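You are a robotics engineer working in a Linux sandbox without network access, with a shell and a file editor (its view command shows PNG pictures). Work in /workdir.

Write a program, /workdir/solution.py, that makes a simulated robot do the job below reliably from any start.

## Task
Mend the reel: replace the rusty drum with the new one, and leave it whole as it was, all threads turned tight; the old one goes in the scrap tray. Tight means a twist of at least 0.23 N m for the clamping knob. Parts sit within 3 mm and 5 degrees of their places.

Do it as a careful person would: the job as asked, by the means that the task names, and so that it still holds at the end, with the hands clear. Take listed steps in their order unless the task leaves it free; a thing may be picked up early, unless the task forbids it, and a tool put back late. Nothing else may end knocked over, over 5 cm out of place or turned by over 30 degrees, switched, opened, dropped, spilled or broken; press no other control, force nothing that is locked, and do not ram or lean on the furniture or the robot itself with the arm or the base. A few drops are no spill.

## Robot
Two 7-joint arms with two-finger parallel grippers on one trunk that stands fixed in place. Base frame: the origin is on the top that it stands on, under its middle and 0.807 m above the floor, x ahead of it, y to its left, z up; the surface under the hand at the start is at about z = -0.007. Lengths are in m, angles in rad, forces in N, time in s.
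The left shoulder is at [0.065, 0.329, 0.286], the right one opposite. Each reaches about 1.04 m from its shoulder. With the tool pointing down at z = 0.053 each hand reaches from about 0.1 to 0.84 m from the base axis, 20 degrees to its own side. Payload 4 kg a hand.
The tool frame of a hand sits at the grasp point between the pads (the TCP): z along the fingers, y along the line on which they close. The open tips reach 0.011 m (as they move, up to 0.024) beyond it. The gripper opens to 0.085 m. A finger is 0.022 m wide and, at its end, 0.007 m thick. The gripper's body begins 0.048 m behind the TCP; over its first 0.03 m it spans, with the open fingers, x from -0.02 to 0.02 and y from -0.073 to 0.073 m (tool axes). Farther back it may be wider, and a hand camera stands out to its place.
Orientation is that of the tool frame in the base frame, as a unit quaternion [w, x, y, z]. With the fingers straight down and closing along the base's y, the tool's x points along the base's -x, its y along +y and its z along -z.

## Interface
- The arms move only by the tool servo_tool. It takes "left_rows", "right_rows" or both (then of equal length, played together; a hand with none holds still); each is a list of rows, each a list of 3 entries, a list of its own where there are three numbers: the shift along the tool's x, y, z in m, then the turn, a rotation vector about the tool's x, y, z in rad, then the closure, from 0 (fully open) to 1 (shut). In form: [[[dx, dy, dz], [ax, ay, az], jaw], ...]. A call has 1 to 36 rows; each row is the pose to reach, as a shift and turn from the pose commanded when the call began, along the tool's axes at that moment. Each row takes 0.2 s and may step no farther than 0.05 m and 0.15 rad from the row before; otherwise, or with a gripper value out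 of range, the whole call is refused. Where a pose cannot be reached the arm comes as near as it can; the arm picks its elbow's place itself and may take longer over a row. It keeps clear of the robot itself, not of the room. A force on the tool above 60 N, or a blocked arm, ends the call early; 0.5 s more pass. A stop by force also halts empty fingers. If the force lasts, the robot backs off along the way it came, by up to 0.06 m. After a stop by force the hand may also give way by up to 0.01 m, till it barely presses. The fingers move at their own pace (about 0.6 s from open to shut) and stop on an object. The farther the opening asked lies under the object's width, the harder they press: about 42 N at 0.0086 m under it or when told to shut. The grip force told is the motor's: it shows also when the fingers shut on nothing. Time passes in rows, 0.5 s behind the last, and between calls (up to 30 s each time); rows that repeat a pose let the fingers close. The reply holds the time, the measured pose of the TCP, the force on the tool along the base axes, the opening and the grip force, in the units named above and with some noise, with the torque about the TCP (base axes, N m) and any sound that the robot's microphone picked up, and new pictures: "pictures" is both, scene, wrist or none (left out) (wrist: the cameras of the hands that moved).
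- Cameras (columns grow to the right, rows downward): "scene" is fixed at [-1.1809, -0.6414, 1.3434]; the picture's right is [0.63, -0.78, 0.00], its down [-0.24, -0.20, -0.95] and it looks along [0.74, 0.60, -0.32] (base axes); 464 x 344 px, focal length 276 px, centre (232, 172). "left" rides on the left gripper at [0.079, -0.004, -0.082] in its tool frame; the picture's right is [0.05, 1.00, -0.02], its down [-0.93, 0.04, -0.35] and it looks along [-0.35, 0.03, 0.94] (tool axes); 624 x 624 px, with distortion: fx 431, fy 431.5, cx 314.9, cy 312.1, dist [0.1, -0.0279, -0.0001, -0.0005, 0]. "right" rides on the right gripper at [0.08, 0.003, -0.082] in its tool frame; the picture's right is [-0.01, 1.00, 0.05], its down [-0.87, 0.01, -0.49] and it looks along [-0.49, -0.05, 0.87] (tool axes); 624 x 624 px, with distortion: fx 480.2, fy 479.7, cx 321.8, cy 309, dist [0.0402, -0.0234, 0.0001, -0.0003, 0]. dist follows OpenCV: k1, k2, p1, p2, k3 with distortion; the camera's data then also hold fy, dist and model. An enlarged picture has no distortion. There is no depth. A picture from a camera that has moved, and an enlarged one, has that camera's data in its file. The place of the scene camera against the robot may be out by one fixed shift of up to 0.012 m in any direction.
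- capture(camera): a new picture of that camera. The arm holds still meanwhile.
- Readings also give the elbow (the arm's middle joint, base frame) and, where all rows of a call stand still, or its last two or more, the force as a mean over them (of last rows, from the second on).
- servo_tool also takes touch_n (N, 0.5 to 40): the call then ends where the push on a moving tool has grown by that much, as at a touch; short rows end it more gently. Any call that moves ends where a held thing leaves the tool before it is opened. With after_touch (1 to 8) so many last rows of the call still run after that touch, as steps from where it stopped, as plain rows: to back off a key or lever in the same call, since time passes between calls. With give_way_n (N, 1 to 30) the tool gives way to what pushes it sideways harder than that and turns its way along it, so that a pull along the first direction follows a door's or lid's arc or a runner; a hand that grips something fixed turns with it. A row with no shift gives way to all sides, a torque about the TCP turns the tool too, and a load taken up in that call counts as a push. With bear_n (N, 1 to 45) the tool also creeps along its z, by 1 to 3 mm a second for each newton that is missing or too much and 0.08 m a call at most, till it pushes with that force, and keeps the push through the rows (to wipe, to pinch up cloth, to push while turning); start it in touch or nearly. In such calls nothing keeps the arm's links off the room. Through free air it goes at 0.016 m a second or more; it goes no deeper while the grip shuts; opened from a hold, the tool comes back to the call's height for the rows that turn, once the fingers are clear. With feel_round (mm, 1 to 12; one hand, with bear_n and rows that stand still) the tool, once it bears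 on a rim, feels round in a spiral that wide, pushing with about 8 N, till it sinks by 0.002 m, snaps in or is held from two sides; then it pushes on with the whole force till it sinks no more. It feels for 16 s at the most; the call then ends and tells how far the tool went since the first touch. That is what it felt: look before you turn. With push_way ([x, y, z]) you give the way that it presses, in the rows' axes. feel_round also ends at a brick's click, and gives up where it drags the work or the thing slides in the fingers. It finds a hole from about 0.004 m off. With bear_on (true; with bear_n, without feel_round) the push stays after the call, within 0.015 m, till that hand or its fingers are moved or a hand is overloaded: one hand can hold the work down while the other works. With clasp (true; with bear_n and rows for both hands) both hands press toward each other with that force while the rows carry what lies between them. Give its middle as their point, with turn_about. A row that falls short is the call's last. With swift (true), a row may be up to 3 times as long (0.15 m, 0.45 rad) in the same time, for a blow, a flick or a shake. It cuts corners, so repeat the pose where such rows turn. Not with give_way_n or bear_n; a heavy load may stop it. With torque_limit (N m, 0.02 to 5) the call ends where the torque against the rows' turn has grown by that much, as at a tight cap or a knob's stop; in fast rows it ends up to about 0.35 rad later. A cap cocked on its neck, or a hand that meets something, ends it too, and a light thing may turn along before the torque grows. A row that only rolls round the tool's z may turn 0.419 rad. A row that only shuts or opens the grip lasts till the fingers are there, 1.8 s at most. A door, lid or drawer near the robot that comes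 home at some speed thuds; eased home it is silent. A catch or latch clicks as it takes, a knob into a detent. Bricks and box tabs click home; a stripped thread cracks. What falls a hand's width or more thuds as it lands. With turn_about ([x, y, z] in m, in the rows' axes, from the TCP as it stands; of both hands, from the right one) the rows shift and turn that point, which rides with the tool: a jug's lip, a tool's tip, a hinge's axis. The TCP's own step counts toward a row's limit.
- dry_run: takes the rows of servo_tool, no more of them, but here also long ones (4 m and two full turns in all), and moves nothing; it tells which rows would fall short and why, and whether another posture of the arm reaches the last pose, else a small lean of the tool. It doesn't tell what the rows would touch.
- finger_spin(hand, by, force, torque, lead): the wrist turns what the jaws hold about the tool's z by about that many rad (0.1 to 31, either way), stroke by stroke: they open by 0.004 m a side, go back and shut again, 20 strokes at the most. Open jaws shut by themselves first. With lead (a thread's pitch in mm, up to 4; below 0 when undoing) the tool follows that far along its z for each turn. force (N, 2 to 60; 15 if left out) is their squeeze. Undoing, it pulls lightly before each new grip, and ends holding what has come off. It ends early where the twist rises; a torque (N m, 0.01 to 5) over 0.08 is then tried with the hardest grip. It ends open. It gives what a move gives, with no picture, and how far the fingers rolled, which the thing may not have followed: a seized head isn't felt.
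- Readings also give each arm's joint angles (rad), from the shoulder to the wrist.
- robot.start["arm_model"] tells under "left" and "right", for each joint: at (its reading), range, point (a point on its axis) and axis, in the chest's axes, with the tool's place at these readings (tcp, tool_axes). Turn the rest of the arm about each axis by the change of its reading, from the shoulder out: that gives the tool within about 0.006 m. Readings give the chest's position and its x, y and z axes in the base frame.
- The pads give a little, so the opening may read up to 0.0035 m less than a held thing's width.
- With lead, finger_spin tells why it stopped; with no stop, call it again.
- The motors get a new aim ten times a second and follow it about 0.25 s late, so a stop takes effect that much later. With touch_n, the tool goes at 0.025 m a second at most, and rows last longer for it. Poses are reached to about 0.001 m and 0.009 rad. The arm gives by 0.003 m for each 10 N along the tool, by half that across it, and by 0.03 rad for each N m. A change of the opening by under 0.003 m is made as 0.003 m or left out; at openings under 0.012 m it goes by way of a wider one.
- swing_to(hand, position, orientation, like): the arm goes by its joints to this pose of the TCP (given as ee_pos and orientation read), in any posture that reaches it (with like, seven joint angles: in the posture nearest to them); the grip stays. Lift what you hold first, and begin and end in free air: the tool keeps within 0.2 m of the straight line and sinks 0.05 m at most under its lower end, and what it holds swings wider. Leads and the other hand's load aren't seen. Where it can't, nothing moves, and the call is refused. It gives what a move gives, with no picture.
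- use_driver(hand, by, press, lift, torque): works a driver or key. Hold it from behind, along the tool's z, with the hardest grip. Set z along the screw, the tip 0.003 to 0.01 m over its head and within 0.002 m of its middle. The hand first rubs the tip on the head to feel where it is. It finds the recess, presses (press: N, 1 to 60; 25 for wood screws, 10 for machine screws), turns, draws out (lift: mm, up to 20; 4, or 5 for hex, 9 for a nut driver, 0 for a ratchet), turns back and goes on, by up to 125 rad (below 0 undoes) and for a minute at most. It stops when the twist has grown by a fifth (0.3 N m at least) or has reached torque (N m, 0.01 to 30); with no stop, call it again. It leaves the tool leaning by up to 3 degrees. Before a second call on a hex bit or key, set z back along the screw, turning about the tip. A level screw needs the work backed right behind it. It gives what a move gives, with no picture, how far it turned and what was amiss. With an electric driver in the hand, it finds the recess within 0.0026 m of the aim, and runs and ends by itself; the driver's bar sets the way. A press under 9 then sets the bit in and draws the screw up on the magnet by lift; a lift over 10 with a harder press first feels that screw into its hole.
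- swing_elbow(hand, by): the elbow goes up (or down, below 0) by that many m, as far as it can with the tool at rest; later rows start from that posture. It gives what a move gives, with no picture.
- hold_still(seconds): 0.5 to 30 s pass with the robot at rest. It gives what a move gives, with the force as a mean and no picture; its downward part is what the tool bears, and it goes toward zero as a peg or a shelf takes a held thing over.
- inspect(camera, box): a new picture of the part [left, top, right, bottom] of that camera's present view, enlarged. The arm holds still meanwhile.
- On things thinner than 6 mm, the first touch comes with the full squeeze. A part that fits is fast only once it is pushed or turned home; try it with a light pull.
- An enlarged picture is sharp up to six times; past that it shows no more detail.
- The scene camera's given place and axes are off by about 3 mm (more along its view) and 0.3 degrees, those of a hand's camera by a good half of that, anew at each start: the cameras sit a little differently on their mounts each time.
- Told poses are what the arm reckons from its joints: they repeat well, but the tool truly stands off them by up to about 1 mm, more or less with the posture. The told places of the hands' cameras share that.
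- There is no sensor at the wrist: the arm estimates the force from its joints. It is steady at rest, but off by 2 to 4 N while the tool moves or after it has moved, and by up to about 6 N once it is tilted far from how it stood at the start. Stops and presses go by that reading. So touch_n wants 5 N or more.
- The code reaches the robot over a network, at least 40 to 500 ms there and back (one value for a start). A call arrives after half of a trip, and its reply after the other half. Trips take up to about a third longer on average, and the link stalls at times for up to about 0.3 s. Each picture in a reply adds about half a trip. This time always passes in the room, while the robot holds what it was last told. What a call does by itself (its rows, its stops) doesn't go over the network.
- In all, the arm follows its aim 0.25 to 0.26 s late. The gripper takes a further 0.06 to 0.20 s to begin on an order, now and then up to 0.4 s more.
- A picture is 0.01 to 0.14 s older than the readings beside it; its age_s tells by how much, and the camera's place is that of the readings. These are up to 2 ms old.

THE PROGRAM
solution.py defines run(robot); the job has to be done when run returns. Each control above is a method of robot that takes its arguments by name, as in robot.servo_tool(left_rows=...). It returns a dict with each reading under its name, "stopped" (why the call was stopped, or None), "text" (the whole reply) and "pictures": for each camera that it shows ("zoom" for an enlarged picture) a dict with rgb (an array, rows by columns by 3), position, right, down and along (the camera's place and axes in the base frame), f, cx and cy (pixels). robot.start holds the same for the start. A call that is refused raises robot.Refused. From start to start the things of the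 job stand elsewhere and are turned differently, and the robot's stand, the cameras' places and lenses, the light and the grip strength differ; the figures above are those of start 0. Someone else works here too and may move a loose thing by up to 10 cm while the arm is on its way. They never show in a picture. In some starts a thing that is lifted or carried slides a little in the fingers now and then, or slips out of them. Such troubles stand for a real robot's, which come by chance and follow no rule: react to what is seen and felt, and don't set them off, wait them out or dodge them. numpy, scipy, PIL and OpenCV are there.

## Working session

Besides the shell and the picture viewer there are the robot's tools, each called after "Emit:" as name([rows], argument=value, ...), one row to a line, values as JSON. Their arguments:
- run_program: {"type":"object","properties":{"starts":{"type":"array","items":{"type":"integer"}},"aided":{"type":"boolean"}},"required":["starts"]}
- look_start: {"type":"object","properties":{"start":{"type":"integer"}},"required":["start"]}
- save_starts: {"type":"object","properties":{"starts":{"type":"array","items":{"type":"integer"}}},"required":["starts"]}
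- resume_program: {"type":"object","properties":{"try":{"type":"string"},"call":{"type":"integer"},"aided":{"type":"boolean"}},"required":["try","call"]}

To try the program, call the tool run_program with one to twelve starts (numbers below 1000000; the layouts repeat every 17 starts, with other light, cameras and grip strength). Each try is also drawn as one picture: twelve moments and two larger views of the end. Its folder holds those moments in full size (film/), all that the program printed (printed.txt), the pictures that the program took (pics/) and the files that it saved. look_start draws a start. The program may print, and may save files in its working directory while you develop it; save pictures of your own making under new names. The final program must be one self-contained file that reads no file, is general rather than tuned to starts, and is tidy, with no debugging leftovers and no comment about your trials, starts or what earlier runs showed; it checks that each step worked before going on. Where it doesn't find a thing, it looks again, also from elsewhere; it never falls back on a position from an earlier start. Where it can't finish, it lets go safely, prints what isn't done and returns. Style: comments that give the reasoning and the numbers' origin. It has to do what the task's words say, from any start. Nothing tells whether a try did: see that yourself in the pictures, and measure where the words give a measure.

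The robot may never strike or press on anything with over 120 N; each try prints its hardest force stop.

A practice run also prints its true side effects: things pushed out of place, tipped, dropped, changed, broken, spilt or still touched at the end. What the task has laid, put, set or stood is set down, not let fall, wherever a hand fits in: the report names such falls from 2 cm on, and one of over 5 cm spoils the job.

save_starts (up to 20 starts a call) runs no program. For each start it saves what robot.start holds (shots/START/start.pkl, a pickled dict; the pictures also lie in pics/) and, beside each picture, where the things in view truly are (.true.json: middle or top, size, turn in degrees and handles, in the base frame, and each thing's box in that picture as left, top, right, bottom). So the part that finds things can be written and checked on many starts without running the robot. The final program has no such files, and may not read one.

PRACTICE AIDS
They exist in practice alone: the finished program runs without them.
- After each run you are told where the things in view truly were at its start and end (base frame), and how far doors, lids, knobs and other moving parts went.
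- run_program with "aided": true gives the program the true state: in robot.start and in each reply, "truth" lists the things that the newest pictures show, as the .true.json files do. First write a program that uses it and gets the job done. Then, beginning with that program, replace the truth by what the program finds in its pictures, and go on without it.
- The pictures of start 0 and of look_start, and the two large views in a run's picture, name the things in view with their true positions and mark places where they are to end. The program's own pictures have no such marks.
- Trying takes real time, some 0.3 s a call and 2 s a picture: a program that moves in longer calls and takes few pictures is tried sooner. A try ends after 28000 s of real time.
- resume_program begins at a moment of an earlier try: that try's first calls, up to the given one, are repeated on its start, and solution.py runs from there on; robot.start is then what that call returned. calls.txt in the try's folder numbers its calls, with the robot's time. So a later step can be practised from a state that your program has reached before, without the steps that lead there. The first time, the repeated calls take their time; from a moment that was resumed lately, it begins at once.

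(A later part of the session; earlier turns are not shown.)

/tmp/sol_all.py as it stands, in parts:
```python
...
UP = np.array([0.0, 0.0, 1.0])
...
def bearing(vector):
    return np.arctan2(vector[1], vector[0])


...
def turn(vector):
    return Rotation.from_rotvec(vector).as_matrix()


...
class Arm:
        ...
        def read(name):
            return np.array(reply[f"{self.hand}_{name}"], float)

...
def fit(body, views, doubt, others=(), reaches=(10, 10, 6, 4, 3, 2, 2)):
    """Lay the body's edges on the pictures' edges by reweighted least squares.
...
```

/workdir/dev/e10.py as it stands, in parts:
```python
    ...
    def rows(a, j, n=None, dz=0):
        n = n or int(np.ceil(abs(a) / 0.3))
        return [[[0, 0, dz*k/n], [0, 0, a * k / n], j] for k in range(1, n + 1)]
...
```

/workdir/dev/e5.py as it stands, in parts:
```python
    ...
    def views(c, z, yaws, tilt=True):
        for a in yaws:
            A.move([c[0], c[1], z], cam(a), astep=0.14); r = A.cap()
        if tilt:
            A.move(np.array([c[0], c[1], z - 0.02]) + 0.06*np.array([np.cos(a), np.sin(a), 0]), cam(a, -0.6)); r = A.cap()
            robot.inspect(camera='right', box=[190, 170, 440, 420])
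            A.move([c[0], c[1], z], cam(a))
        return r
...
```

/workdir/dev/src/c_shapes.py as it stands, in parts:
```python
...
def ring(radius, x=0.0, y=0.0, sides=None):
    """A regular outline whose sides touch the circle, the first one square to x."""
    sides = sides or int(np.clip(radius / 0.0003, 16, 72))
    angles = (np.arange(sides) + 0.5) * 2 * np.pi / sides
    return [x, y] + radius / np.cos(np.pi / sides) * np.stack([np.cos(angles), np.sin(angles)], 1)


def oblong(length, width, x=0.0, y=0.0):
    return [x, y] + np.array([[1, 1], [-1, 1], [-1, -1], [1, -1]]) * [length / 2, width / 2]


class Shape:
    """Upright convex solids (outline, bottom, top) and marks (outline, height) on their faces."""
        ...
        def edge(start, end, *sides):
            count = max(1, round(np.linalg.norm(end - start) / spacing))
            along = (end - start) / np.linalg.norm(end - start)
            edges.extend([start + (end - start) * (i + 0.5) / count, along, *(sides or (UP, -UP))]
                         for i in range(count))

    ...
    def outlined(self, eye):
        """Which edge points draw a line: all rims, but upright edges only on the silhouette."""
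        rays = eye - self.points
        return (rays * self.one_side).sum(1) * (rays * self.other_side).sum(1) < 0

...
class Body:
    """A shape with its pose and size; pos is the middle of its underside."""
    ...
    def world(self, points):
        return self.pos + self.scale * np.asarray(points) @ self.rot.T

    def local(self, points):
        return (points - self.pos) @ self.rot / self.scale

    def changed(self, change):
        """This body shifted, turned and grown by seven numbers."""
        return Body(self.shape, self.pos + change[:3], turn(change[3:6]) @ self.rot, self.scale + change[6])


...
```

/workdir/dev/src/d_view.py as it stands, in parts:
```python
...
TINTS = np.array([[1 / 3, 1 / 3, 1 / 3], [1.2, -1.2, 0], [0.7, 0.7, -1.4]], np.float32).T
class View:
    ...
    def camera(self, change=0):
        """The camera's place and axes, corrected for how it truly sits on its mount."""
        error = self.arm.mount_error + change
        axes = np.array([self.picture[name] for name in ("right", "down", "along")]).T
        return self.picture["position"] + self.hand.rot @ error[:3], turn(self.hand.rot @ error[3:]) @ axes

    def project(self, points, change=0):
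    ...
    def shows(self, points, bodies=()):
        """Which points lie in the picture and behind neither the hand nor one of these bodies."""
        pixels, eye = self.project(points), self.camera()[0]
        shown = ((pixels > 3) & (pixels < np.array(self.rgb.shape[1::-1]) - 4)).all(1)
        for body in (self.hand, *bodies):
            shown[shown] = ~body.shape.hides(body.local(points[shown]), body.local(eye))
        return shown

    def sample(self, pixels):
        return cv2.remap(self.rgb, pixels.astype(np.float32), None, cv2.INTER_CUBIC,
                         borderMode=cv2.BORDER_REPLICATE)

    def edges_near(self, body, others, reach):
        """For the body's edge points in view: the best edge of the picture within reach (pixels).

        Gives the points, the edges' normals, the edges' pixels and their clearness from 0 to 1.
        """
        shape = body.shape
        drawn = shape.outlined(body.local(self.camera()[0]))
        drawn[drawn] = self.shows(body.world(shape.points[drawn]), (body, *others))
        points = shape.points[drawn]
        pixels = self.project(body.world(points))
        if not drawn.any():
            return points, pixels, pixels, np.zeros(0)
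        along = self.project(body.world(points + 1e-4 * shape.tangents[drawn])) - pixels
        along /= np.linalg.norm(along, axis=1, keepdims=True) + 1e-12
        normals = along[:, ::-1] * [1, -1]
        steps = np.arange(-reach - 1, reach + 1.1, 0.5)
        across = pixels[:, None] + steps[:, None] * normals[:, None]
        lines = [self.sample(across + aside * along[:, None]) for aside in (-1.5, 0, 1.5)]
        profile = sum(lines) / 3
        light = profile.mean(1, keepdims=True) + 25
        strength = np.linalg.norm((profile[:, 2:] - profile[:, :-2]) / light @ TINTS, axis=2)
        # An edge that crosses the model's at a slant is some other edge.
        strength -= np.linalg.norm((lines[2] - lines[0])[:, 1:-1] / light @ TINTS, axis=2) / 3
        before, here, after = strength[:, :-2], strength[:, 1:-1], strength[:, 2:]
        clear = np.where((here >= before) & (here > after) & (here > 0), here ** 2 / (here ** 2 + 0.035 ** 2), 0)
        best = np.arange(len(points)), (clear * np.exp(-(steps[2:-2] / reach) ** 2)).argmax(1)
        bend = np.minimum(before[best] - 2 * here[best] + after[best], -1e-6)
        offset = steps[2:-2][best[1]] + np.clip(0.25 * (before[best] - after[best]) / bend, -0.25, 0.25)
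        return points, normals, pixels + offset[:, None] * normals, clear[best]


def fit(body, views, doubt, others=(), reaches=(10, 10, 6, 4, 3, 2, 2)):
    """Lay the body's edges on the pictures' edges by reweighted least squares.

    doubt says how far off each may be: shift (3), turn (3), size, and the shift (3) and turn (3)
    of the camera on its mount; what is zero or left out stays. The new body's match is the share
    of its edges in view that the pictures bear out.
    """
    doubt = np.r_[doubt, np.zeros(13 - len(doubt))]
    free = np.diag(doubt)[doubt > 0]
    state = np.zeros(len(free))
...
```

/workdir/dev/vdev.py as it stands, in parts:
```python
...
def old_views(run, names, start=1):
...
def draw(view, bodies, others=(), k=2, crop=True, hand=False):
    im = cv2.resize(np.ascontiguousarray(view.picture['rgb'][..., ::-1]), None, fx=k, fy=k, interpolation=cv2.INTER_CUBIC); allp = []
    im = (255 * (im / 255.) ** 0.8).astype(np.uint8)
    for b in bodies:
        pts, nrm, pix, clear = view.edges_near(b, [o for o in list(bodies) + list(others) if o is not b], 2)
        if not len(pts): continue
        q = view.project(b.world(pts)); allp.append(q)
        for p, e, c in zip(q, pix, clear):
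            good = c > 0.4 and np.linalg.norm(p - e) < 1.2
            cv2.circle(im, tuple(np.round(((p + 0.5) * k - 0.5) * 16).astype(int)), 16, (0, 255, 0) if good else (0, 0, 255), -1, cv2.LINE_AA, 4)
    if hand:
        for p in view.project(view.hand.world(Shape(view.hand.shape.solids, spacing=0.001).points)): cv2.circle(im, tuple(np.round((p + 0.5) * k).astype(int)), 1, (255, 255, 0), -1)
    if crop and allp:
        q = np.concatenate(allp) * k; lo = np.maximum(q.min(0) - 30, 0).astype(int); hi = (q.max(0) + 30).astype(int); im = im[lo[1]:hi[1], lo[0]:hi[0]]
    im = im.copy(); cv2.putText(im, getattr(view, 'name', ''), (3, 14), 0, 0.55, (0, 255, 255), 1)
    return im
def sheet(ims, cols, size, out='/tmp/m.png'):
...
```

View /tmp/m.png

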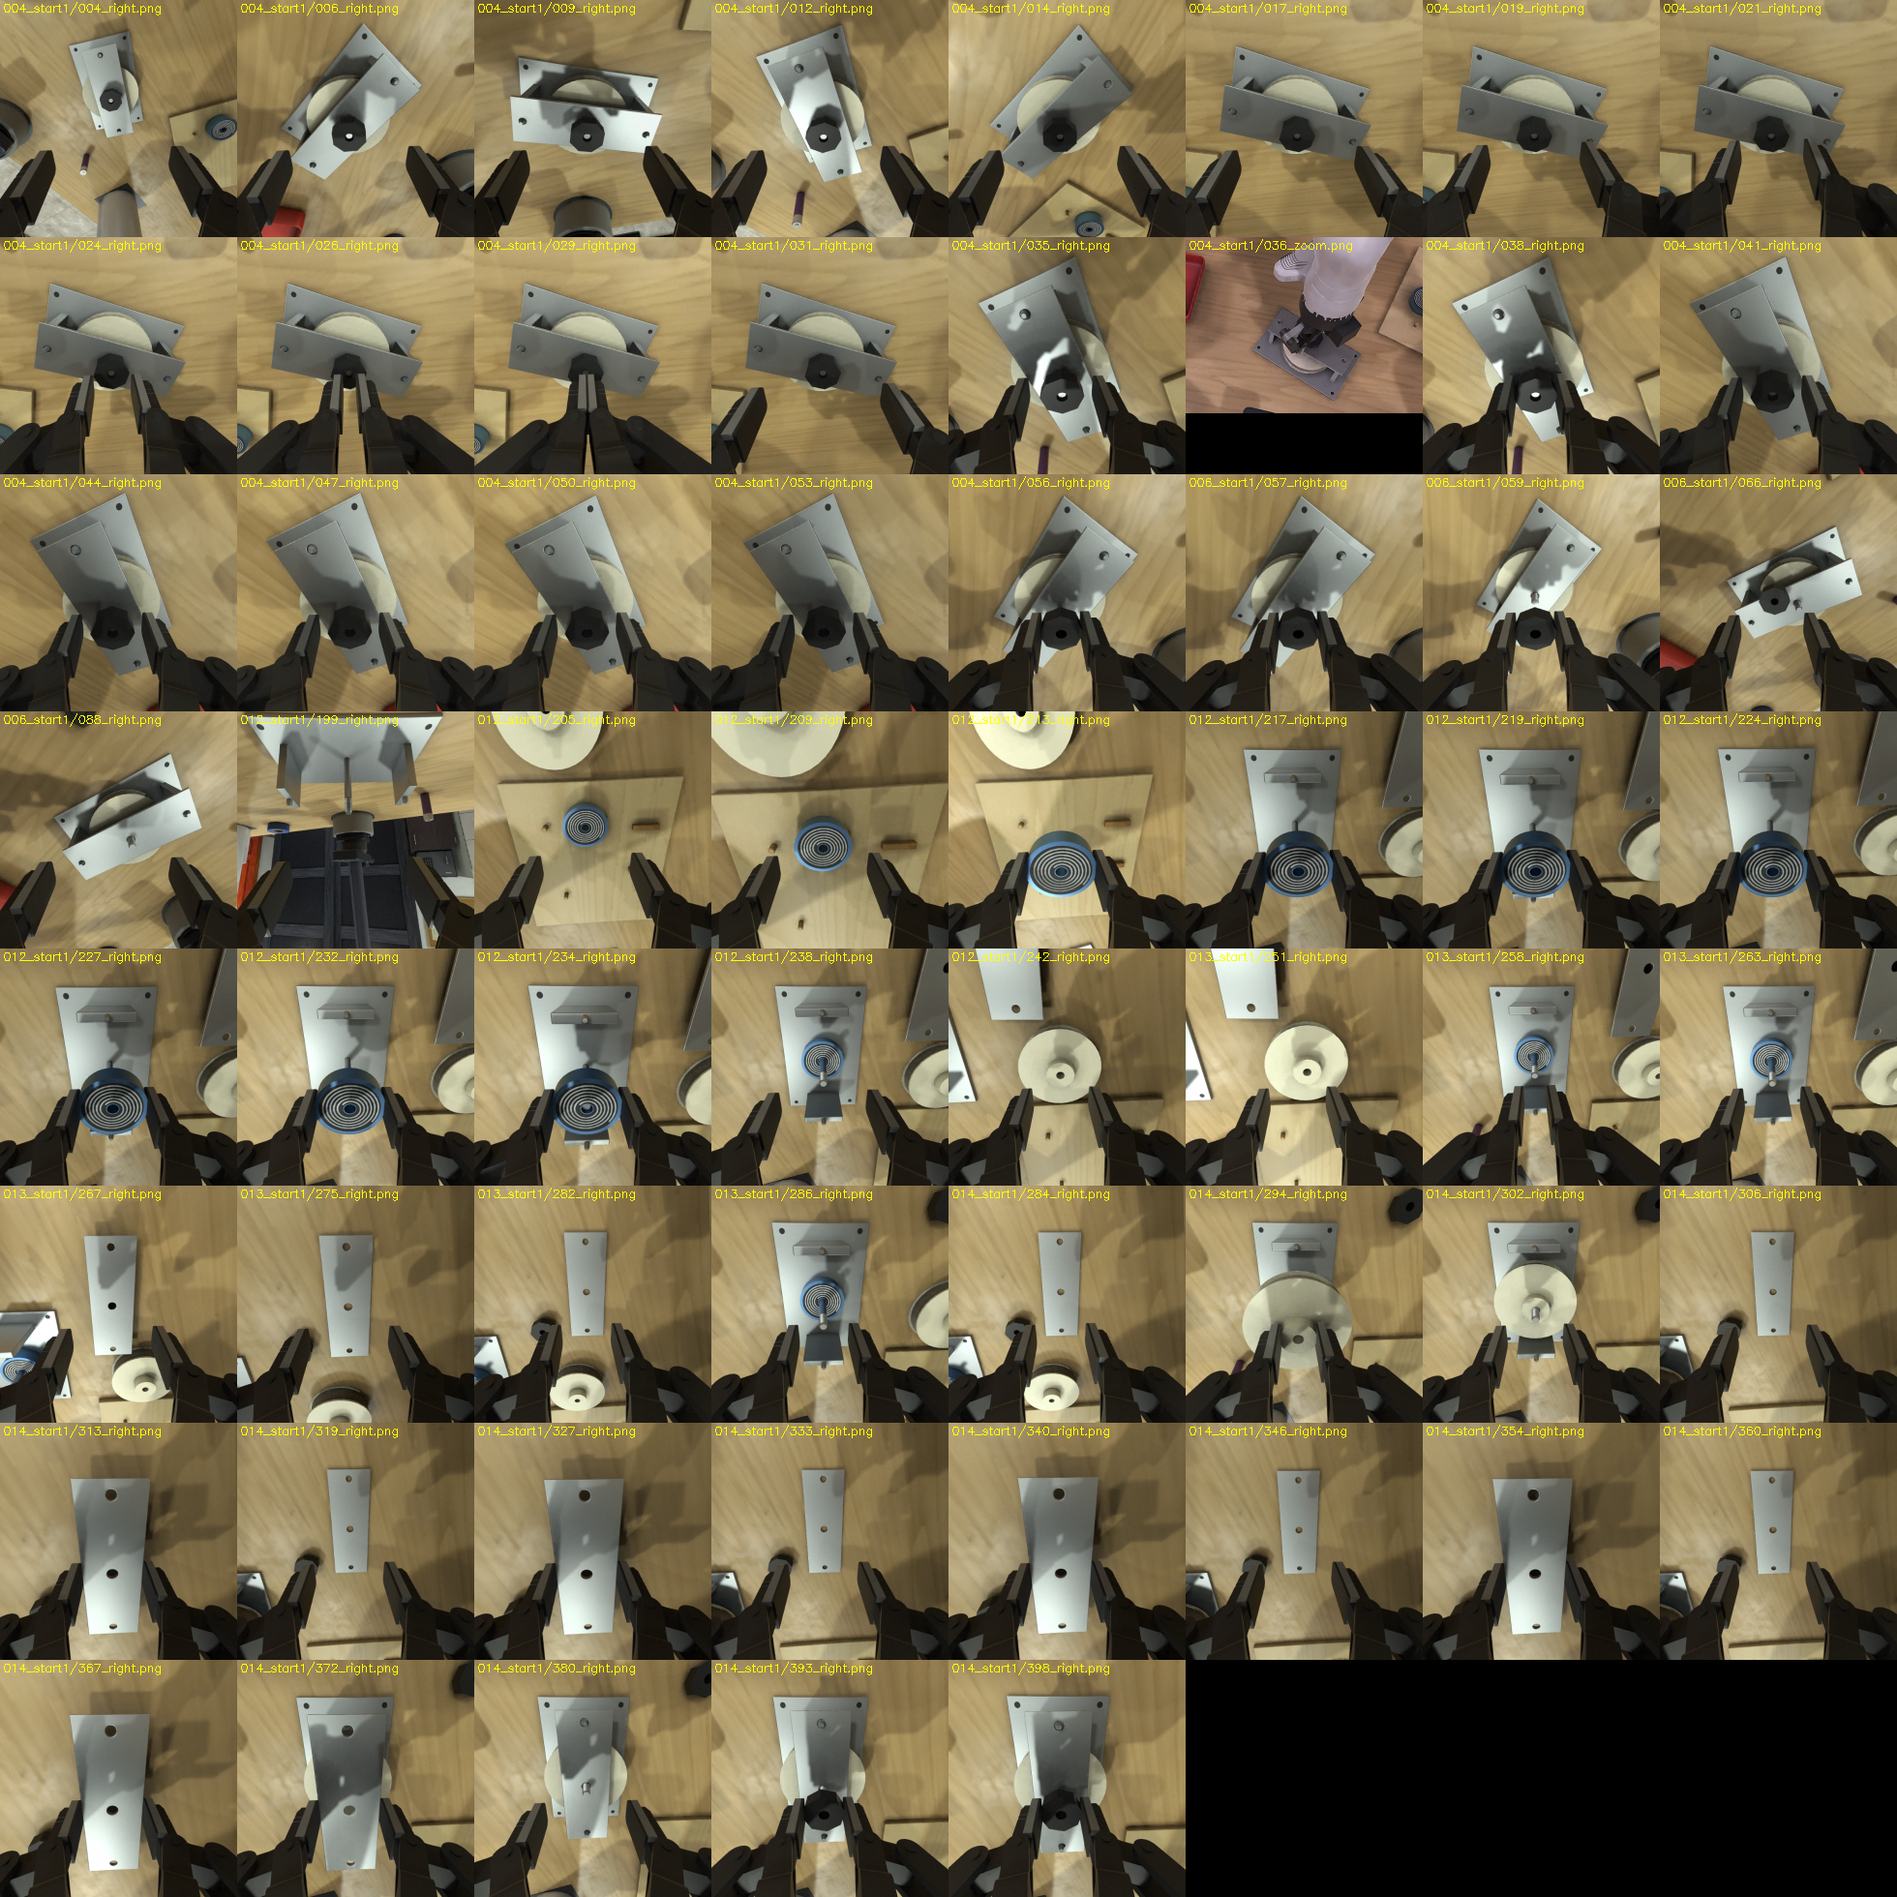

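```bash
cd /workdir/dev; cat > geo.py <<'E'
from vdev import *
G = dict(L=162, W=99, T=3.5, dx=73, dy=41, dr=2.6, px=61, pt=7, pw=44, ph=51.6, pr=3.2, pz=56, ar=4, az=68, atr=2.9, atz=69.3,
  Dr=25.7, Dh=15.3, Dhole=4.6, Dring=22.5, Sr=45, Sf=2, St=20.5, Ss=42, Hr=14.3, Hh=32.8, Shole=4.6, Pl=141, Pw=47.6, Pt=2.8, Phole=4.6, Ppin=4.2, Kr=16, Kb=4, Kh=17.5, Khole=4, Kboss=8)
def shapes(G):
    g = types.SimpleNamespace(**{k: v / 1000 for k, v in G.items()})
    frame = Shape([(oblong(g.L, g.W), 0, g.T), (ring(g.ar, sides=16), g.T, g.az)] + [s for x in (-g.px, g.px) for s in ((oblong(g.pt, g.pw, x), g.T, g.ph), (ring(g.pr, x, sides=16), g.ph, g.pz))], [(ring(g.atr, sides=16), g.atz)] + [(ring(g.dr, i * g.dx, j * g.dy, 16), g.T) for i in (1, -1) for j in (1, -1)])
    drum = Shape([(ring(g.Dr, sides=72), 0, g.Dh)], [(ring(g.Dhole, sides=16), g.Dh), (ring(g.Dring, sides=72), g.Dh)])
    spool = Shape([(ring(g.Sr), 0, g.Sf), (ring(g.Ss), g.Sf, g.St - g.Sf), (ring(g.Sr), g.St - g.Sf, g.St), (ring(g.Hr, sides=48), g.St, g.Hh)], [(ring(g.Shole, sides=16), g.Hh)])
    plate = Shape([(oblong(g.Pl, g.Pw), 0, g.Pt)], [(ring(g.Phole, sides=16), g.Pt)] + [(ring(g.Ppin, x, sides=16), g.Pt) for x in (-g.px, g.px)])
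    knob = Shape([(ring(g.Kr, sides=8), g.Kb, g.Kh), (ring(g.Kboss, sides=16), 0, g.Kb)], [(ring(g.Khole, sides=16), g.Kh)], spacing=0.001)
    return dict(frame=frame, drum=drum, spool=spool, plate=plate, knob=knob), dict(frame=0, drum=g.T, spool=g.T + g.Dh, plate=g.ph, knob=g.ph + g.Pt + 0.0009)
S, Z = shapes(G); keys = [k for k in G if k not in ('L', 'Kboss')]
stages = []
def stage(run, names, parts, pos, yaw):
    V = old_views(run, names); stages.append((V, parts, [np.array([*pos, np.radians(2 if p == 'knob' and len(parts) > 1 else yaw), 0, 0, 0]) for p in parts]))
P = ['frame', 'drum', 'spool', 'plate', 'knob']
for n, names in enumerate(((184, 186, 188, 190, 192), (156, 158, 160, 162, 164), (128, 130, 132, 134, 137), (100, 102, 104, 106, 108))): stage('011_start1', names, P[:n + 1], [0.2183, -0.0552], -107.6)
stage('004_start1', (6, 9, 12, 14), P, [0.2167, -0.0541], -111)
def held(run, n, w, part, dz):
    V = old_views(run, [(n, w)]); h = V[0].hand; b = Body(S[part], h.pos + dz * UP, turn(UP * bearing(h.rot[:, 0])))
    b = fit(b, V, [.003] * 3 + [.02] * 3, reaches=(16, 12, 10, 6, 4, 3, 2)); print(part, b.pos - h.pos, b.match)
    stages.append((V, [part], [np.array([*b.pos[:2], b.yaw, b.pos[2] - Z[part], 0, 0])]))
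held('011_start1', 119, .0476, 'plate', -.014); held('011_start1', 147, .0286, 'spool', -.046); held('011_start1', 175, .0517, 'drum', -.023); held('012_start1', 213, .051, 'drum', -.023); held('006_start1', 59, .032, 'knob', -.026)
z0 = 0.0003; mount = np.zeros(6)
def body(S, Z, p, q, z0): return Body(S[p], [q[0], q[1], z0 + Z[p] + q[3]], turn([q[4], q[5], 0]) @ turn(UP * q[2]))
for reach in (8, 5, 4, 3, 2, 2, 2):
    S, Z = shapes(G); D = [shapes({**G, k: G[k] + 1e-4}) for k in keys]
    nb = sum(len(s[1]) for s in stages); N = len(keys) + 7 + 6 * nb; H = np.zeros((N, N)); g = np.zeros(N); ib = 0; tot = []
    prior = np.r_[np.full(len(keys), 1 / 2. ** 2), 1e4, 1 / np.array([.002] * 3 + [.003] * 3) ** 2, np.zeros(6 * nb)]; g[len(keys) + 1:len(keys) + 7] += mount * prior[len(keys) + 1:len(keys) + 7]
    for V, parts, Q in stages:
        V[0].arm.mount_error = mount; B = [body(S, Z, p, q, z0) for p, q in zip(parts, Q)]
        for p, q, b in zip(parts, Q, B):
            o = len(keys) + 7 + 6 * ib; prior[o:o + 6] = [1e5, 1e5, 100] + ([1e4, 1e3, 1e3] if len(V) == 1 else [1e16] * 3)
            for v in V:
                pts, nrm, pix, clear = v.edges_near(b, [x for x in B if x is not b], reach)
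                if not len(pts): continue
                idx = cdist(pts, S[p].points).argmin(1); f = lambda b, pts, m=0: ((v.project(b.world(pts), m) - pix) * nrm).sum(1); r = f(b, pts); J = np.zeros((len(r), N))
                for i, (S2, Z2) in enumerate(D):
                    if len(S2[p].points) == len(S[p].points): J[:, i] = (f(body(S2, Z2, p, q, z0), S2[p].points[idx]) - r) / 1e-4
                J[:, len(keys)] = (f(body(S, Z, p, q, z0 + 1e-6), pts) - r) / 1e-6
                for i in range(6): J[:, len(keys) + 1 + i] = (f(b, pts, np.eye(6)[i] * 1e-6) - r) / 1e-6; J[:, o + i] = (f(body(S, Z, p, q + np.eye(6)[i] * 1e-6, z0), pts) - r) / 1e-6
                w = clear / (1 + (r / (.45 * reach)) ** 2) ** 2 / 2.25; H += J.T @ (w[:, None] * J); g += J.T @ (w * r); tot += list(clear * np.exp(-(r / 1.5) ** 2))
            ib += 1
    d = -np.linalg.solve(H + np.diag(prior), g)
    for k, x in zip(keys, d): G[k] += x
    z0 += d[len(keys)]; mount = mount + d[len(keys) + 1:len(keys) + 7]; ib = 0
    for V, parts, Q in stages:
        for q in Q: q += d[len(keys) + 7 + 6 * ib:][:6]; ib += 1
    print(reach, np.mean(tot), z0, mount)
print({k: round(float(v), 2) for k, v in G.items()})
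S, Z = shapes(G); ims = []
for V, parts, Q in stages:
    B = [body(S, Z, p, q, z0) for p, q in zip(parts, Q)]; print([(p, q[:3]) for p, q in zip(parts, Q)])
    if len(parts) in (2, 4): continue
    ims += [draw(V[min(2, len(V) - 1)], B, hand=True)]
sheet(ims, 4, (490, 560))
E
time python geo.py
```

```text
plate [ 0.0004 -0.0006 -0.0156] 0.7927048648267963
spool [ 0.0002 -0.0011 -0.045 ] 0.6788952318292996
drum [ 0.0005 -0.0001 -0.0213] 0.8658686381257795
drum [-0.     -0.0015 -0.0243] 0.6055407994001816
knob [-0.0024  0.0054 -0.0299] 0.44474106153417686
8 0.40647056068785314 -0.00102560059844268 [-0.0002 -0.0004  0.0009 -0.0004  0.0031 -0.0025]
5 0.6871124540479792 -0.001206975062871952 [ 0.     -0.0005  0.001  -0.0008  0.002  -0.0026]
4 0.7380347794325707 -0.0012834505600383668 [ 0.0002 -0.0006  0.0011 -0.0012  0.0015 -0.003 ]
3 0.7505695350685135 -0.0013268817935400818 [ 0.0002 -0.0007  0.0011 -0.0015  0.0013 -0.0033]
2 0.7555935013937052 -0.0013615117237617312 [ 0.0002 -0.0007  0.0011 -0.0016  0.0013 -0.0035]
2 0.7572718938431219 -0.0013862278255939154 [ 0.0002 -0.0007  0.0011 -0.0017  0.0013 -0.0036]
2 0.7590448821222626 -0.0014015482253771814 [ 0.0002 -0.0007  0.0011 -0.0017  0.0013 -0.0037]
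{'L': 162.0, 'W': 98.18, 'T': 4.7, 'dx': 73.65, 'dy': 40.24, 'dr': 2.72, 'px': 61.25, 'pt': 7.02, 'pw': 45.56, 'ph': 53.03, 'pr': 2.88, 'pz': 55.92, 'ar': 3.74, 'az': 68.85, 'atr': 2.82, 'atz': 70.68, 'Dr': 25.8, 'Dh': 15.55, 'Dhole': 4.38, 'Dring': 22.55, 'Sr': 44.97, 'Sf': 1.85, 'St': 21.0, 'Ss': 42.06, 'Hr': 14.33, 'Hh': 32.53, 'Shole': 4.32, 'Pl': 141.0, 'Pw': 47.13, 'Pt': 3.2, 'Phole': 4.71, 'Ppin': 3.64, 'Kr': 15.5, 'Kb': 4.18, 'Kh': 16.71, 'Khole': 4.11, 'Kboss': 8.0}
[('frame', array([ 0.2184, -0.0553, -1.8749]))]
[('frame', array([ 0.2182, -0.0555, -1.8746])), ('drum', array([ 0.2181, -0.0555, -1.8841]))]
[('frame', array([ 0.2183, -0.0553, -1.8746])), ('drum', array([ 0.2182, -0.0551, -1.878 ])), ('spool', array([ 0.2184, -0.0554, -1.8618]))]
[('frame', array([ 0.2184, -0.0552, -1.8744])), ('drum', array([ 0.2181, -0.055 , -1.878 ])), ('spool', array([ 0.2184, -0.0555, -1.8707])), ('plate', array([ 0.2185, -0.0552, -1.8757]))]
[('frame', array([ 0.2167, -0.0544, -1.9303])), ('drum', array([ 0.2167, -0.0541, -1.9373])), ('spool', array([ 0.2167, -0.0544, -1.9421])), ('plate', array([ 0.2168, -0.0543, -1.9294])), ('knob', array([ 0.2168, -0.0544,  0.0551]))]
[('plate', array([ 0.3599, -0.0009,  1.2683]))]
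[('spool', array([ 0.3598, -0.1309,  1.2453]))]
[('drum', array([0.2814, 0.2291, 1.2453]))]
[('drum', array([ 0.3546, -0.2418,  1.2757]))]
[('knob', array([ 0.2172, -0.0521, -1.3037]))]
real	0m14.609s
user	0m19.100s
sys	0m0.204s
```

View /tmp/m.png

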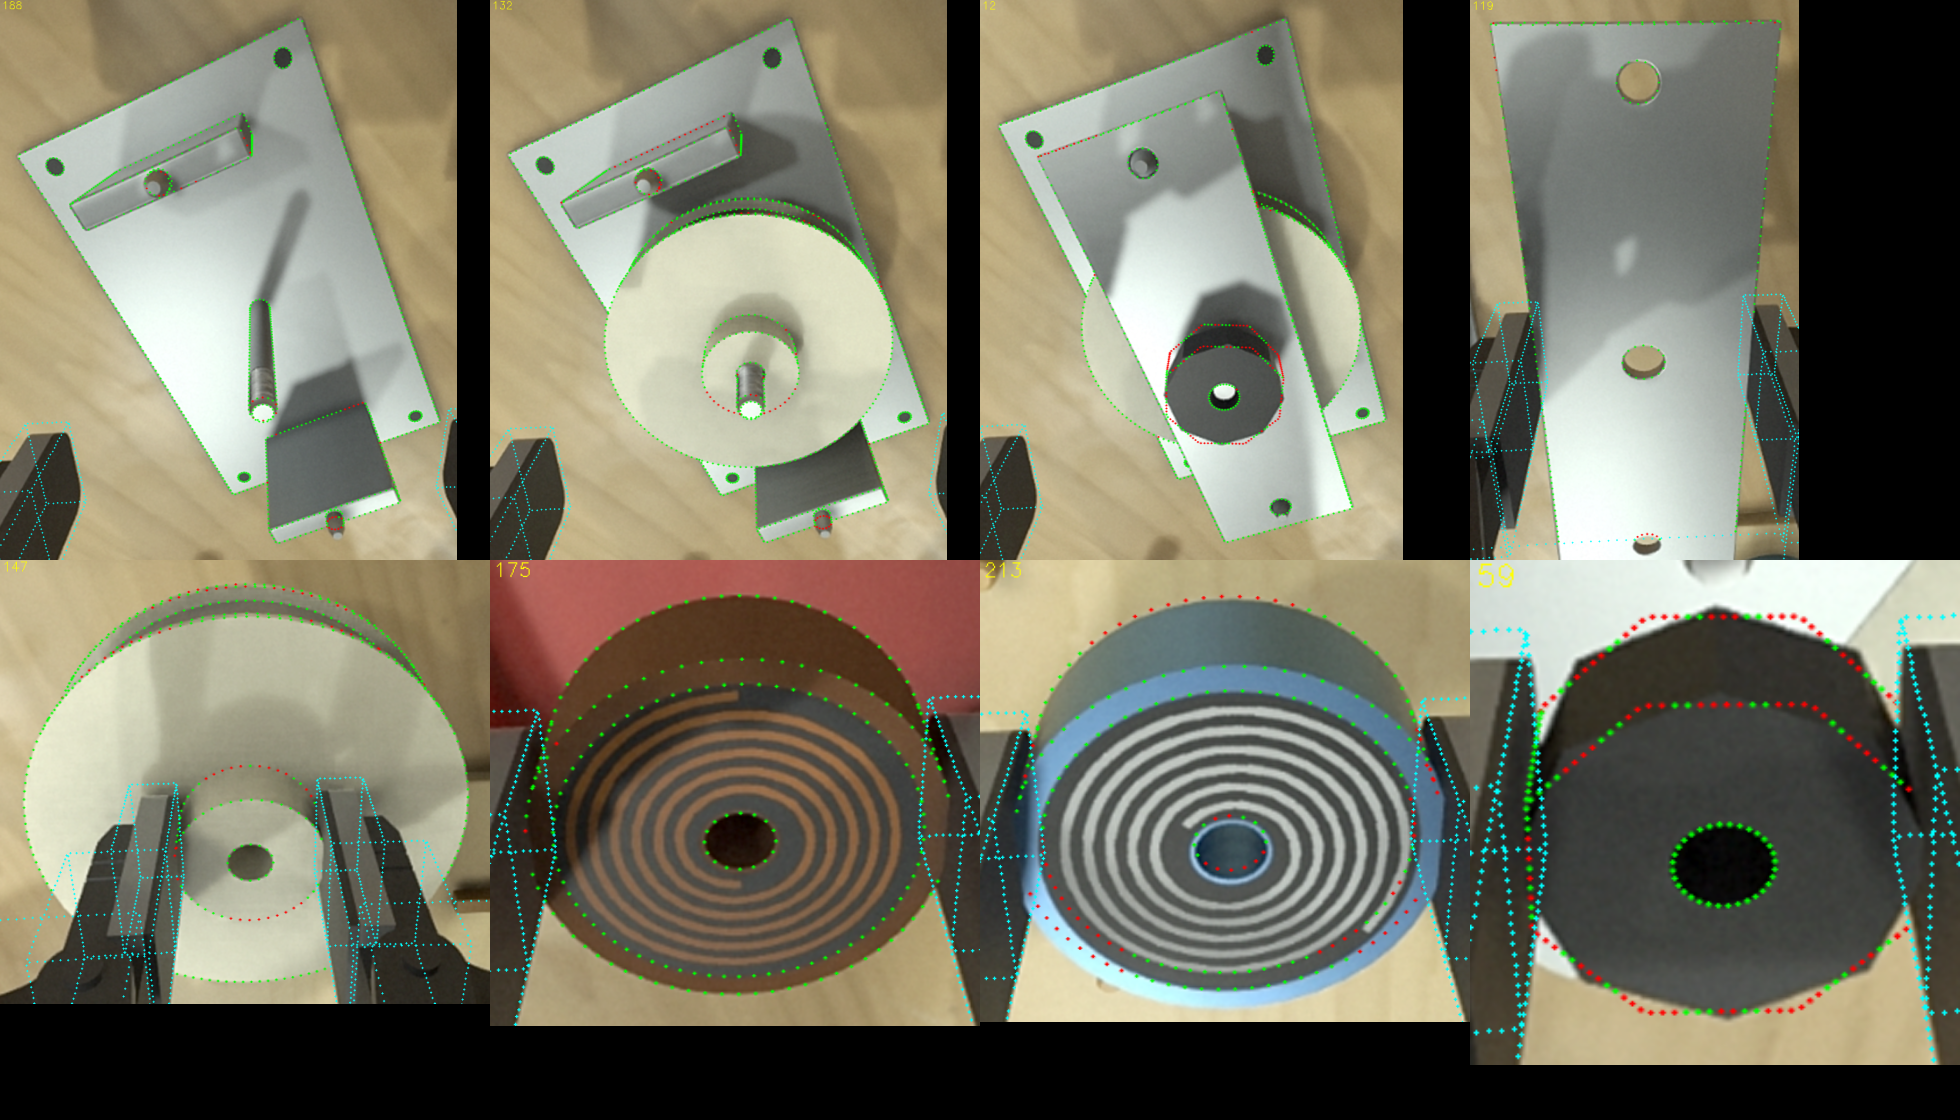

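```bash
cd /workdir/dev; python - <<'E'
s=open('src/d_view.py').read()
i=s.index('    def edges_near')
s=s[:i]+'''    def edges_near(self, body, others, reach):
        """Search the picture across each of the body's edge points in view, by reach pixels.

        Gives the points, the edges' normals in the picture, and at each half pixel of the search
        how clear an edge is there (0 to 1) and how far off it lies exactly.
        """
        shape = body.shape
        drawn = shape.outlined(body.local(self.camera()[0]))
        drawn[drawn] = self.shows(body.world(shape.points[drawn]), (body, *others))
        points = shape.points[drawn]
        pixels = self.project(body.world(points))
        steps = np.arange(-reach - 1, reach + 1.1, 0.5)
        if not drawn.any():
            return points, pixels, *np.zeros((2, 0, len(steps) - 4))
        along = self.project(body.world(points + 1e-4 * shape.tangents[drawn])) - pixels
        along /= np.linalg.norm(along, axis=1, keepdims=True) + 1e-12
        normals = along[:, ::-1] * [1, -1]
        across = pixels[:, None] + steps[:, None] * normals[:, None]
        lines = [self.sample(across + aside * along[:, None]) for aside in (-1.5, 0, 1.5)]
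        profile = sum(lines) / 3
        light = profile.mean(1, keepdims=True) + 25
        strength = np.linalg.norm((profile[:, 2:] - profile[:, :-2]) / light @ TINTS, axis=2)
        # An edge that crosses the model's at a slant is some other edge.
        strength -= np.linalg.norm((lines[2] - lines[0])[:, 1:-1] / light @ TINTS, axis=2) / 3
        before, here, after = strength[:, :-2], strength[:, 1:-1], strength[:, 2:]
        # Wood grain and camera grain stay under about 3 % a pixel.
        clear = np.where((here >= before) & (here > after) & (here > 0), here ** 2 / (here ** 2 + 0.04 ** 2), 0)
        bend = np.minimum(before - 2 * here + after, -1e-6)
        return points, normals, clear, steps[2:-2] + np.clip(0.25 * (before - after) / bend, -0.25, 0.25)

    def from_above(self, grid, height, bodies=()):
        """The picture laid onto a level grid, as brightness and tints, and which cells it shows."""
        points = (grid + height * UP).reshape(-1, 3)
        colours = np.maximum(self.sample(self.project(points).reshape(*grid.shape[:2], 2)), 0)
        return np.log(colours + 8) @ TINTS, self.shows(points, bodies).reshape(grid.shape[:2])

    def tint_of(self, body, points, others=()):
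        """Brightness and tints, less the bench's, of those of the body's points that are in view."""
        places = body.world(points)
        colours = np.maximum(self.sample(self.project(places)[None])[0], 0)
        return (np.log(colours + 8) @ TINTS - self.arm.bench_tint)[self.shows(places, (body, *others))]


def fit(body, views, doubt, others=(), reaches=(20, 8, 3)):
    """Lay the body's edges on the pictures' edges.

    doubt says how far off each may be: shift (3), turn (3), size, and the shift (3) and turn (3)
    of the camera on its mount; what is zero or left out stays. The new body's match is the share
    of its edges in view that the pictures bear out.
    """
    doubt = np.r_[doubt, np.zeros(13 - len(doubt))]
    free = np.diag(doubt)[doubt > 0]
    state = np.zeros(len(free))
    dice = np.random.default_rng(0)
    for reach in reaches:
        change = state @ free
        found = [view.edges_near(body.changed(change), others, reach, change[7:]) for view in views]
        clear, offsets = (np.concatenate([edges[i] for edges in found]) for i in (2, 3))
        if len(clear) < 20:
            return body.changed(np.zeros(7))

        def across(change):
            moved = body.changed(change)
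            return np.concatenate([(view.project(moved.world(points), change[7:]) * normals).sum(1)
                                   for view, (points, normals, _, _) in zip(views, found)])

        slope = (np.stack([across(change + 0.001 * way) for way in free], 1) - across(change)[:, None]) / 0.001
        each = np.arange(len(clear))
        # First a vote among many poses, as shadows and the drum's spiral would trap a plain descent.
        cells = np.arange(clear.shape[1])
        width = 1 + reach / 12
        votes = (clear[:, None] * np.exp(-((cells[:, None] - cells) / (2 * width)) ** 2)).max(2)
        votes[:, [0, -1]] = 0
        spread = np.minimum(1, 0.4 * reach / np.sqrt((slope ** 2).mean(0) + 1e-9))
        step = np.zeros(len(free))
        for share in (1, 0.6, 0.3):
            tries = step + np.r_[[0 * step], share * spread * dice.normal(size=(50 * reach, len(free)))]
            at = np.clip(np.rint(2 * (tries @ slope.T + reach)).astype(int), 0, cells[-1])
            step = tries[(votes[each, at].sum(1) - ((state + tries) ** 2).sum(1)).argmax()]
        # Then least squares. Neighbouring points err alike, so each counts as 1.5 pixels unsure.
        for _ in range(5):
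            misses = (slope @ step)[:, None] - offsets
            weights = clear / (1 + (misses / width) ** 2) ** 2 / 1.5 ** 2
            best = each, weights.argmax(1)
            step = step - np.linalg.solve(slope.T @ (weights[best][:, None] * slope) + np.eye(len(free)),
                                          slope.T @ (weights[best] * misses[best]) + state + step)
        state += step
    fitted = body.changed(state @ free)
    fitted.match = (clear[best] * np.exp(-(misses[best] / 1.5) ** 2)).mean()
    fitted.mount_change = (state @ free)[7:]
    return fitted


CELL = 0.002


def level_grid(low, high):
    """Points CELL apart at height 0, from the corner low to the corner high; x runs down the rows."""
    x, y = np.mgrid[low[0]:high[0]:CELL, low[1]:high[1]:CELL]
    return np.dstack([x, y, 0 * x])


def edge_field(views, grid, height, bodies=()):
    """The edges on a level grid, as the mean over the views.

    A gradient squared as a complex number keeps the edge's direction but not which side is lighter.
    """
    total, count = 0, 0
    for view in views:
        tints, shown = view.from_above(grid, height, bodies)
        shown = cv2.erode(shown.astype(np.uint8), np.ones((5, 5)))
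        gradient = cv2.Sobel(tints, -1, 0, 1, scale=0.125) + 1j * cv2.Sobel(tints, -1, 1, 0, scale=0.125)
        squared = (gradient ** 2).sum(2)
        total, count = total + shown * squared / (np.abs(squared) + 0.04 ** 2), count + shown
    return total / np.maximum(count, 1)


def likely_places(field, grid, outline, yaws, count=4):
    """The few places and yaws at which an outline lies best on an edge field."""
    rim = Shape([], [(outline, 0)], spacing=CELL / 2)
    half = int(np.hypot(*outline.T).max() / CELL) + 2
    planes = [cv2.GaussianBlur(part.astype(np.float32), (0, 0), 1) for part in (field.real, field.imag)]
    scores = []
    for yaw in yaws:
        cells = np.rint(rim.points @ turn(yaw * UP).T / CELL).astype(int) + half
        stencil = np.zeros((2 * half + 1,) * 2, np.complex64)
        np.add.at(stencil, (cells[:, 0], cells[:, 1]), -np.exp(2j * (bearing(rim.tangents.T) + yaw)))
        scores.append(sum(cv2.filter2D(plane, -1, part.copy(), borderType=cv2.BORDER_CONSTANT)
                          for plane, part in zip(planes, (stencil.real, stencil.imag))))
    best, best_yaw = np.max(scores, 0), np.argmax(scores, 0)
    places = []
    for _ in range(count):
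        cell = np.unravel_index(best.argmax(), best.shape)
        places.append((grid[cell], yaws[best_yaw[cell]]))
        best[np.linalg.norm(grid - grid[cell], axis=2) < 0.02] = -np.inf
    return places

'''
s=s.replace('def edges_near(self, body, others, reach):','def edges_near(self, body, others, reach, change=0):').replace('pixels = self.project(body.world(points))\n        steps','pixels = self.project(body.world(points), change)\n        steps').replace('shape.tangents[drawn])) - pixels','shape.tangents[drawn]), change) - pixels')
open('src/d_view.py','w').write(s)
s=open('vdev.py').read()
s=s.replace("pts, nrm, pix, clear = view.edges_near(b, [o for o in list(bodies) + list(others) if o is not b], 2)","pts, nrm, pix, clear = nearest(view, b, [o for o in list(bodies) + list(others) if o is not b], 2)")
s+='''
def nearest(view, b, others, reach):
    pts, nrm, clear, off = view.edges_near(b, others, reach)
    if not len(pts): return pts, nrm, nrm, clear
    best = np.arange(len(pts)), (clear * np.exp(-(off / reach) ** 2)).argmax(1)
    return pts, nrm, view.project(b.world(pts)) + off[best][:, None] * nrm, clear[best]
'''
open('vdev.py','w').write(s)
s=open('geo.py').read()
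s=s.replace('v.edges_near(b,','nearest(v, b,').replace('ring(g.Kr, sides=8)','ring(g.Kr, sides=10)').replace("np.radians(2 if p == 'knob'","np.radians(20 if p == 'knob'").replace("turn(UP * bearing(h.rot[:, 0])))","turn(UP * (bearing(h.rot[:, 0]) + (part == 'knob') * np.pi / 2)))").replace(", reaches=(16, 12, 10, 6, 4, 3, 2)","")
s=s.replace('dx=73, dy=41','dx=73.6, dy=40.2').replace('W=99','W=98.2').replace('St=20.5','St=21').replace('Hh=32.8','Hh=32.5').replace('ar=4,','ar=3.75,').replace("not in ('L', 'Kboss')","not in ('L', 'Kboss', 'T')").replace('pw=44','pw=45.5').replace('Dhole=4.6','Dhole=4.35').replace('Ppin=4.2','Ppin=3.65')
s=s.replace("print([(p, q[:3]) for p, q in zip(parts, Q)])","").replace("if len(parts) in (2, 4): continue","if parts[-1] not in ('knob', 'drum') or len(parts) == 2: continue")
open('geo.py','w').write(s)
E
time python geo.py
```

```text
plate [ 0.0004 -0.0004 -0.0156] 0.8221492312502624
spool [ 0.0002 -0.0011 -0.0454] 0.7078478315618051
drum [ 0.0005 -0.0001 -0.0213] 0.8808433914621567
drum [ 0.0005 -0.0005 -0.0209] 0.9093191867449518
knob [-0.0024  0.007  -0.0316] 0.629404299399539
8 0.45421201489815777 -0.00041480677257448533 [-0.0003 -0.0004  0.0012 -0.0005  0.0034 -0.0024]
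5 0.7011562936938385 -0.00043527902131799083 [-0.     -0.0005  0.0013 -0.0009  0.0023 -0.0029]
4 0.7344409043002068 -0.0003572888899089206 [ 0.0001 -0.0007  0.0013 -0.0013  0.0016 -0.0034]
3 0.7475114141175531 -0.00025164590891563595 [ 0.0002 -0.0007  0.0012 -0.0016  0.0012 -0.0038]
2 0.7548943432530382 -0.00019012775103454521 [ 0.0002 -0.0008  0.0011 -0.0017  0.0011 -0.004 ]
2 0.7569397504534516 -0.00015519555287184044 [ 0.0003 -0.0008  0.0011 -0.0018  0.001  -0.0041]
2 0.7580967330638907 -0.00013241871889363592 [ 0.0003 -0.0008  0.0011 -0.0018  0.001  -0.0043]
{'L': 162.0, 'W': 98.27, 'T': 3.5, 'dx': 73.64, 'dy': 40.23, 'dr': 2.72, 'px': 61.25, 'pt': 7.02, 'pw': 45.57, 'ph': 51.82, 'pr': 2.88, 'pz': 54.69, 'ar': 3.74, 'az': 67.67, 'atr': 2.83, 'atz': 69.46, 'Dr': 25.79, 'Dh': 15.54, 'Dhole': 4.29, 'Dring': 22.56, 'Sr': 44.97, 'Sf': 1.85, 'St': 21.01, 'Ss': 42.06, 'Hr': 14.33, 'Hh': 32.54, 'Shole': 4.32, 'Pl': 141.0, 'Pw': 47.13, 'Pt': 3.21, 'Phole': 4.71, 'Ppin': 3.63, 'Kr': 15.19, 'Kb': 4.67, 'Kh': 16.75, 'Khole': 4.09, 'Kboss': 8.0}
real	0m14.679s
user	0m19.584s
sys	0m0.191s
```

View /tmp/m.png

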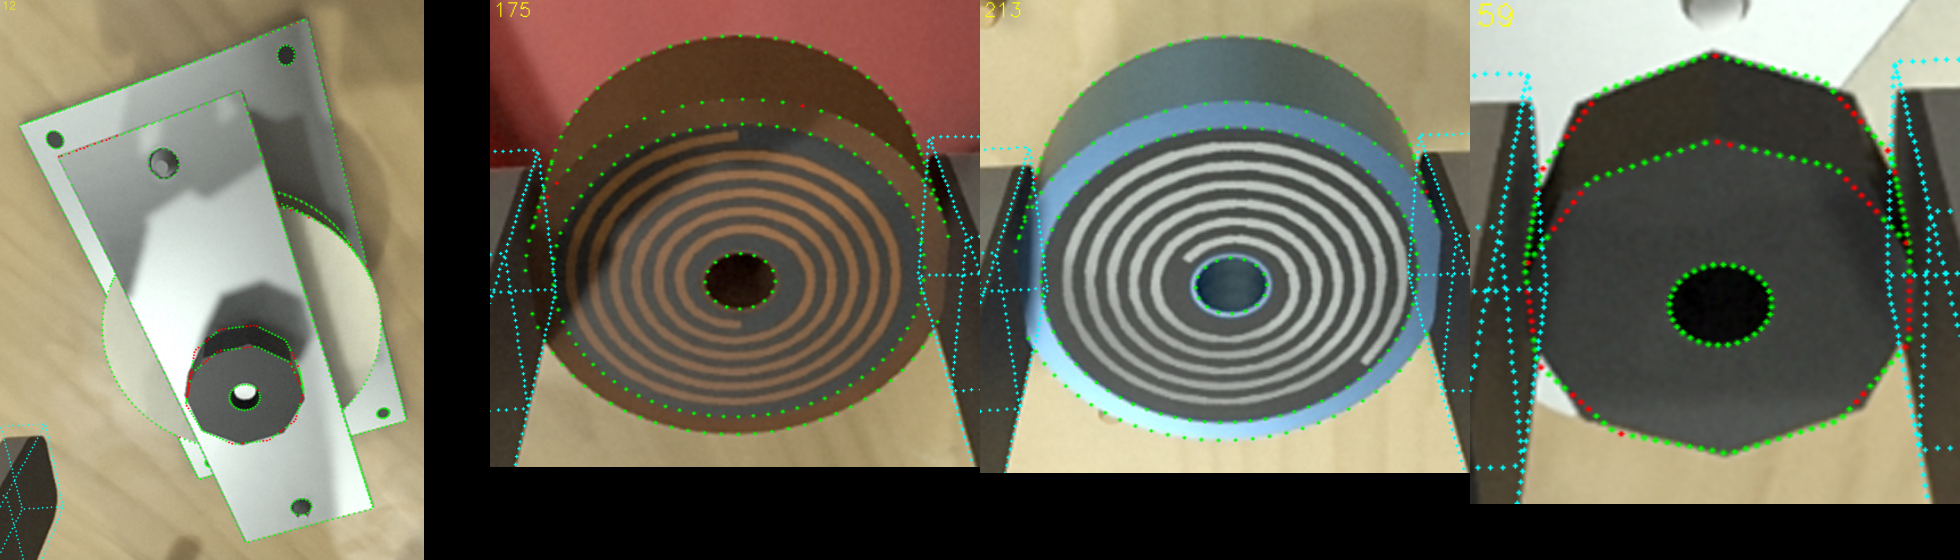

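```bash
cd /workdir/dev; sed -i "s/ring(g.Kr, sides=10)/ring(g.Kr, sides=8)/; s/np.radians(20 if p/np.radians(24.5 if p/; s|(part == 'knob') \* np.pi / 2|(part == 'knob') * np.pi / 8|; s/Kr=16/Kr=15/" geo.py; python geo.py | tail -2; python - <<'E'
import cv2,numpy as np
a=cv2.imread('/tmp/m.png'); b=cv2.imread('/workdir/runs/006_start1/pics/066_right.png')[270:390,240:360]; b=cv2.resize((255*(b/255.)**.5).astype(np.uint8),(560,560),interpolation=cv2.INTER_CUBIC)
cv2.imwrite('/tmp/m.png',np.hstack([a[:,:430],a[:,1470:],b]))
E
```

```text
2 0.7693643120505709 -0.0001403682054343581 [ 0.0003 -0.0009  0.0011 -0.0021  0.0009 -0.0046]
{'L': 162.0, 'W': 98.27, 'T': 3.5, 'dx': 73.64, 'dy': 40.23, 'dr': 2.72, 'px': 61.25, 'pt': 7.01, 'pw': 45.57, 'ph': 51.83, 'pr': 2.88, 'pz': 54.69, 'ar': 3.74, 'az': 67.65, 'atr': 2.82, 'atz': 69.46, 'Dr': 25.79, 'Dh': 15.54, 'Dhole': 4.29, 'Dring': 22.56, 'Sr': 44.97, 'Sf': 1.85, 'St': 21.01, 'Ss': 42.06, 'Hr': 14.33, 'Hh': 32.54, 'Shole': 4.32, 'Pl': 141.0, 'Pw': 47.12, 'Pt': 3.2, 'Phole': 4.71, 'Ppin': 3.63, 'Kr': 15.01, 'Kb': 5.35, 'Kh': 16.81, 'Khole': 4.06, 'Kboss': 8.0}
```

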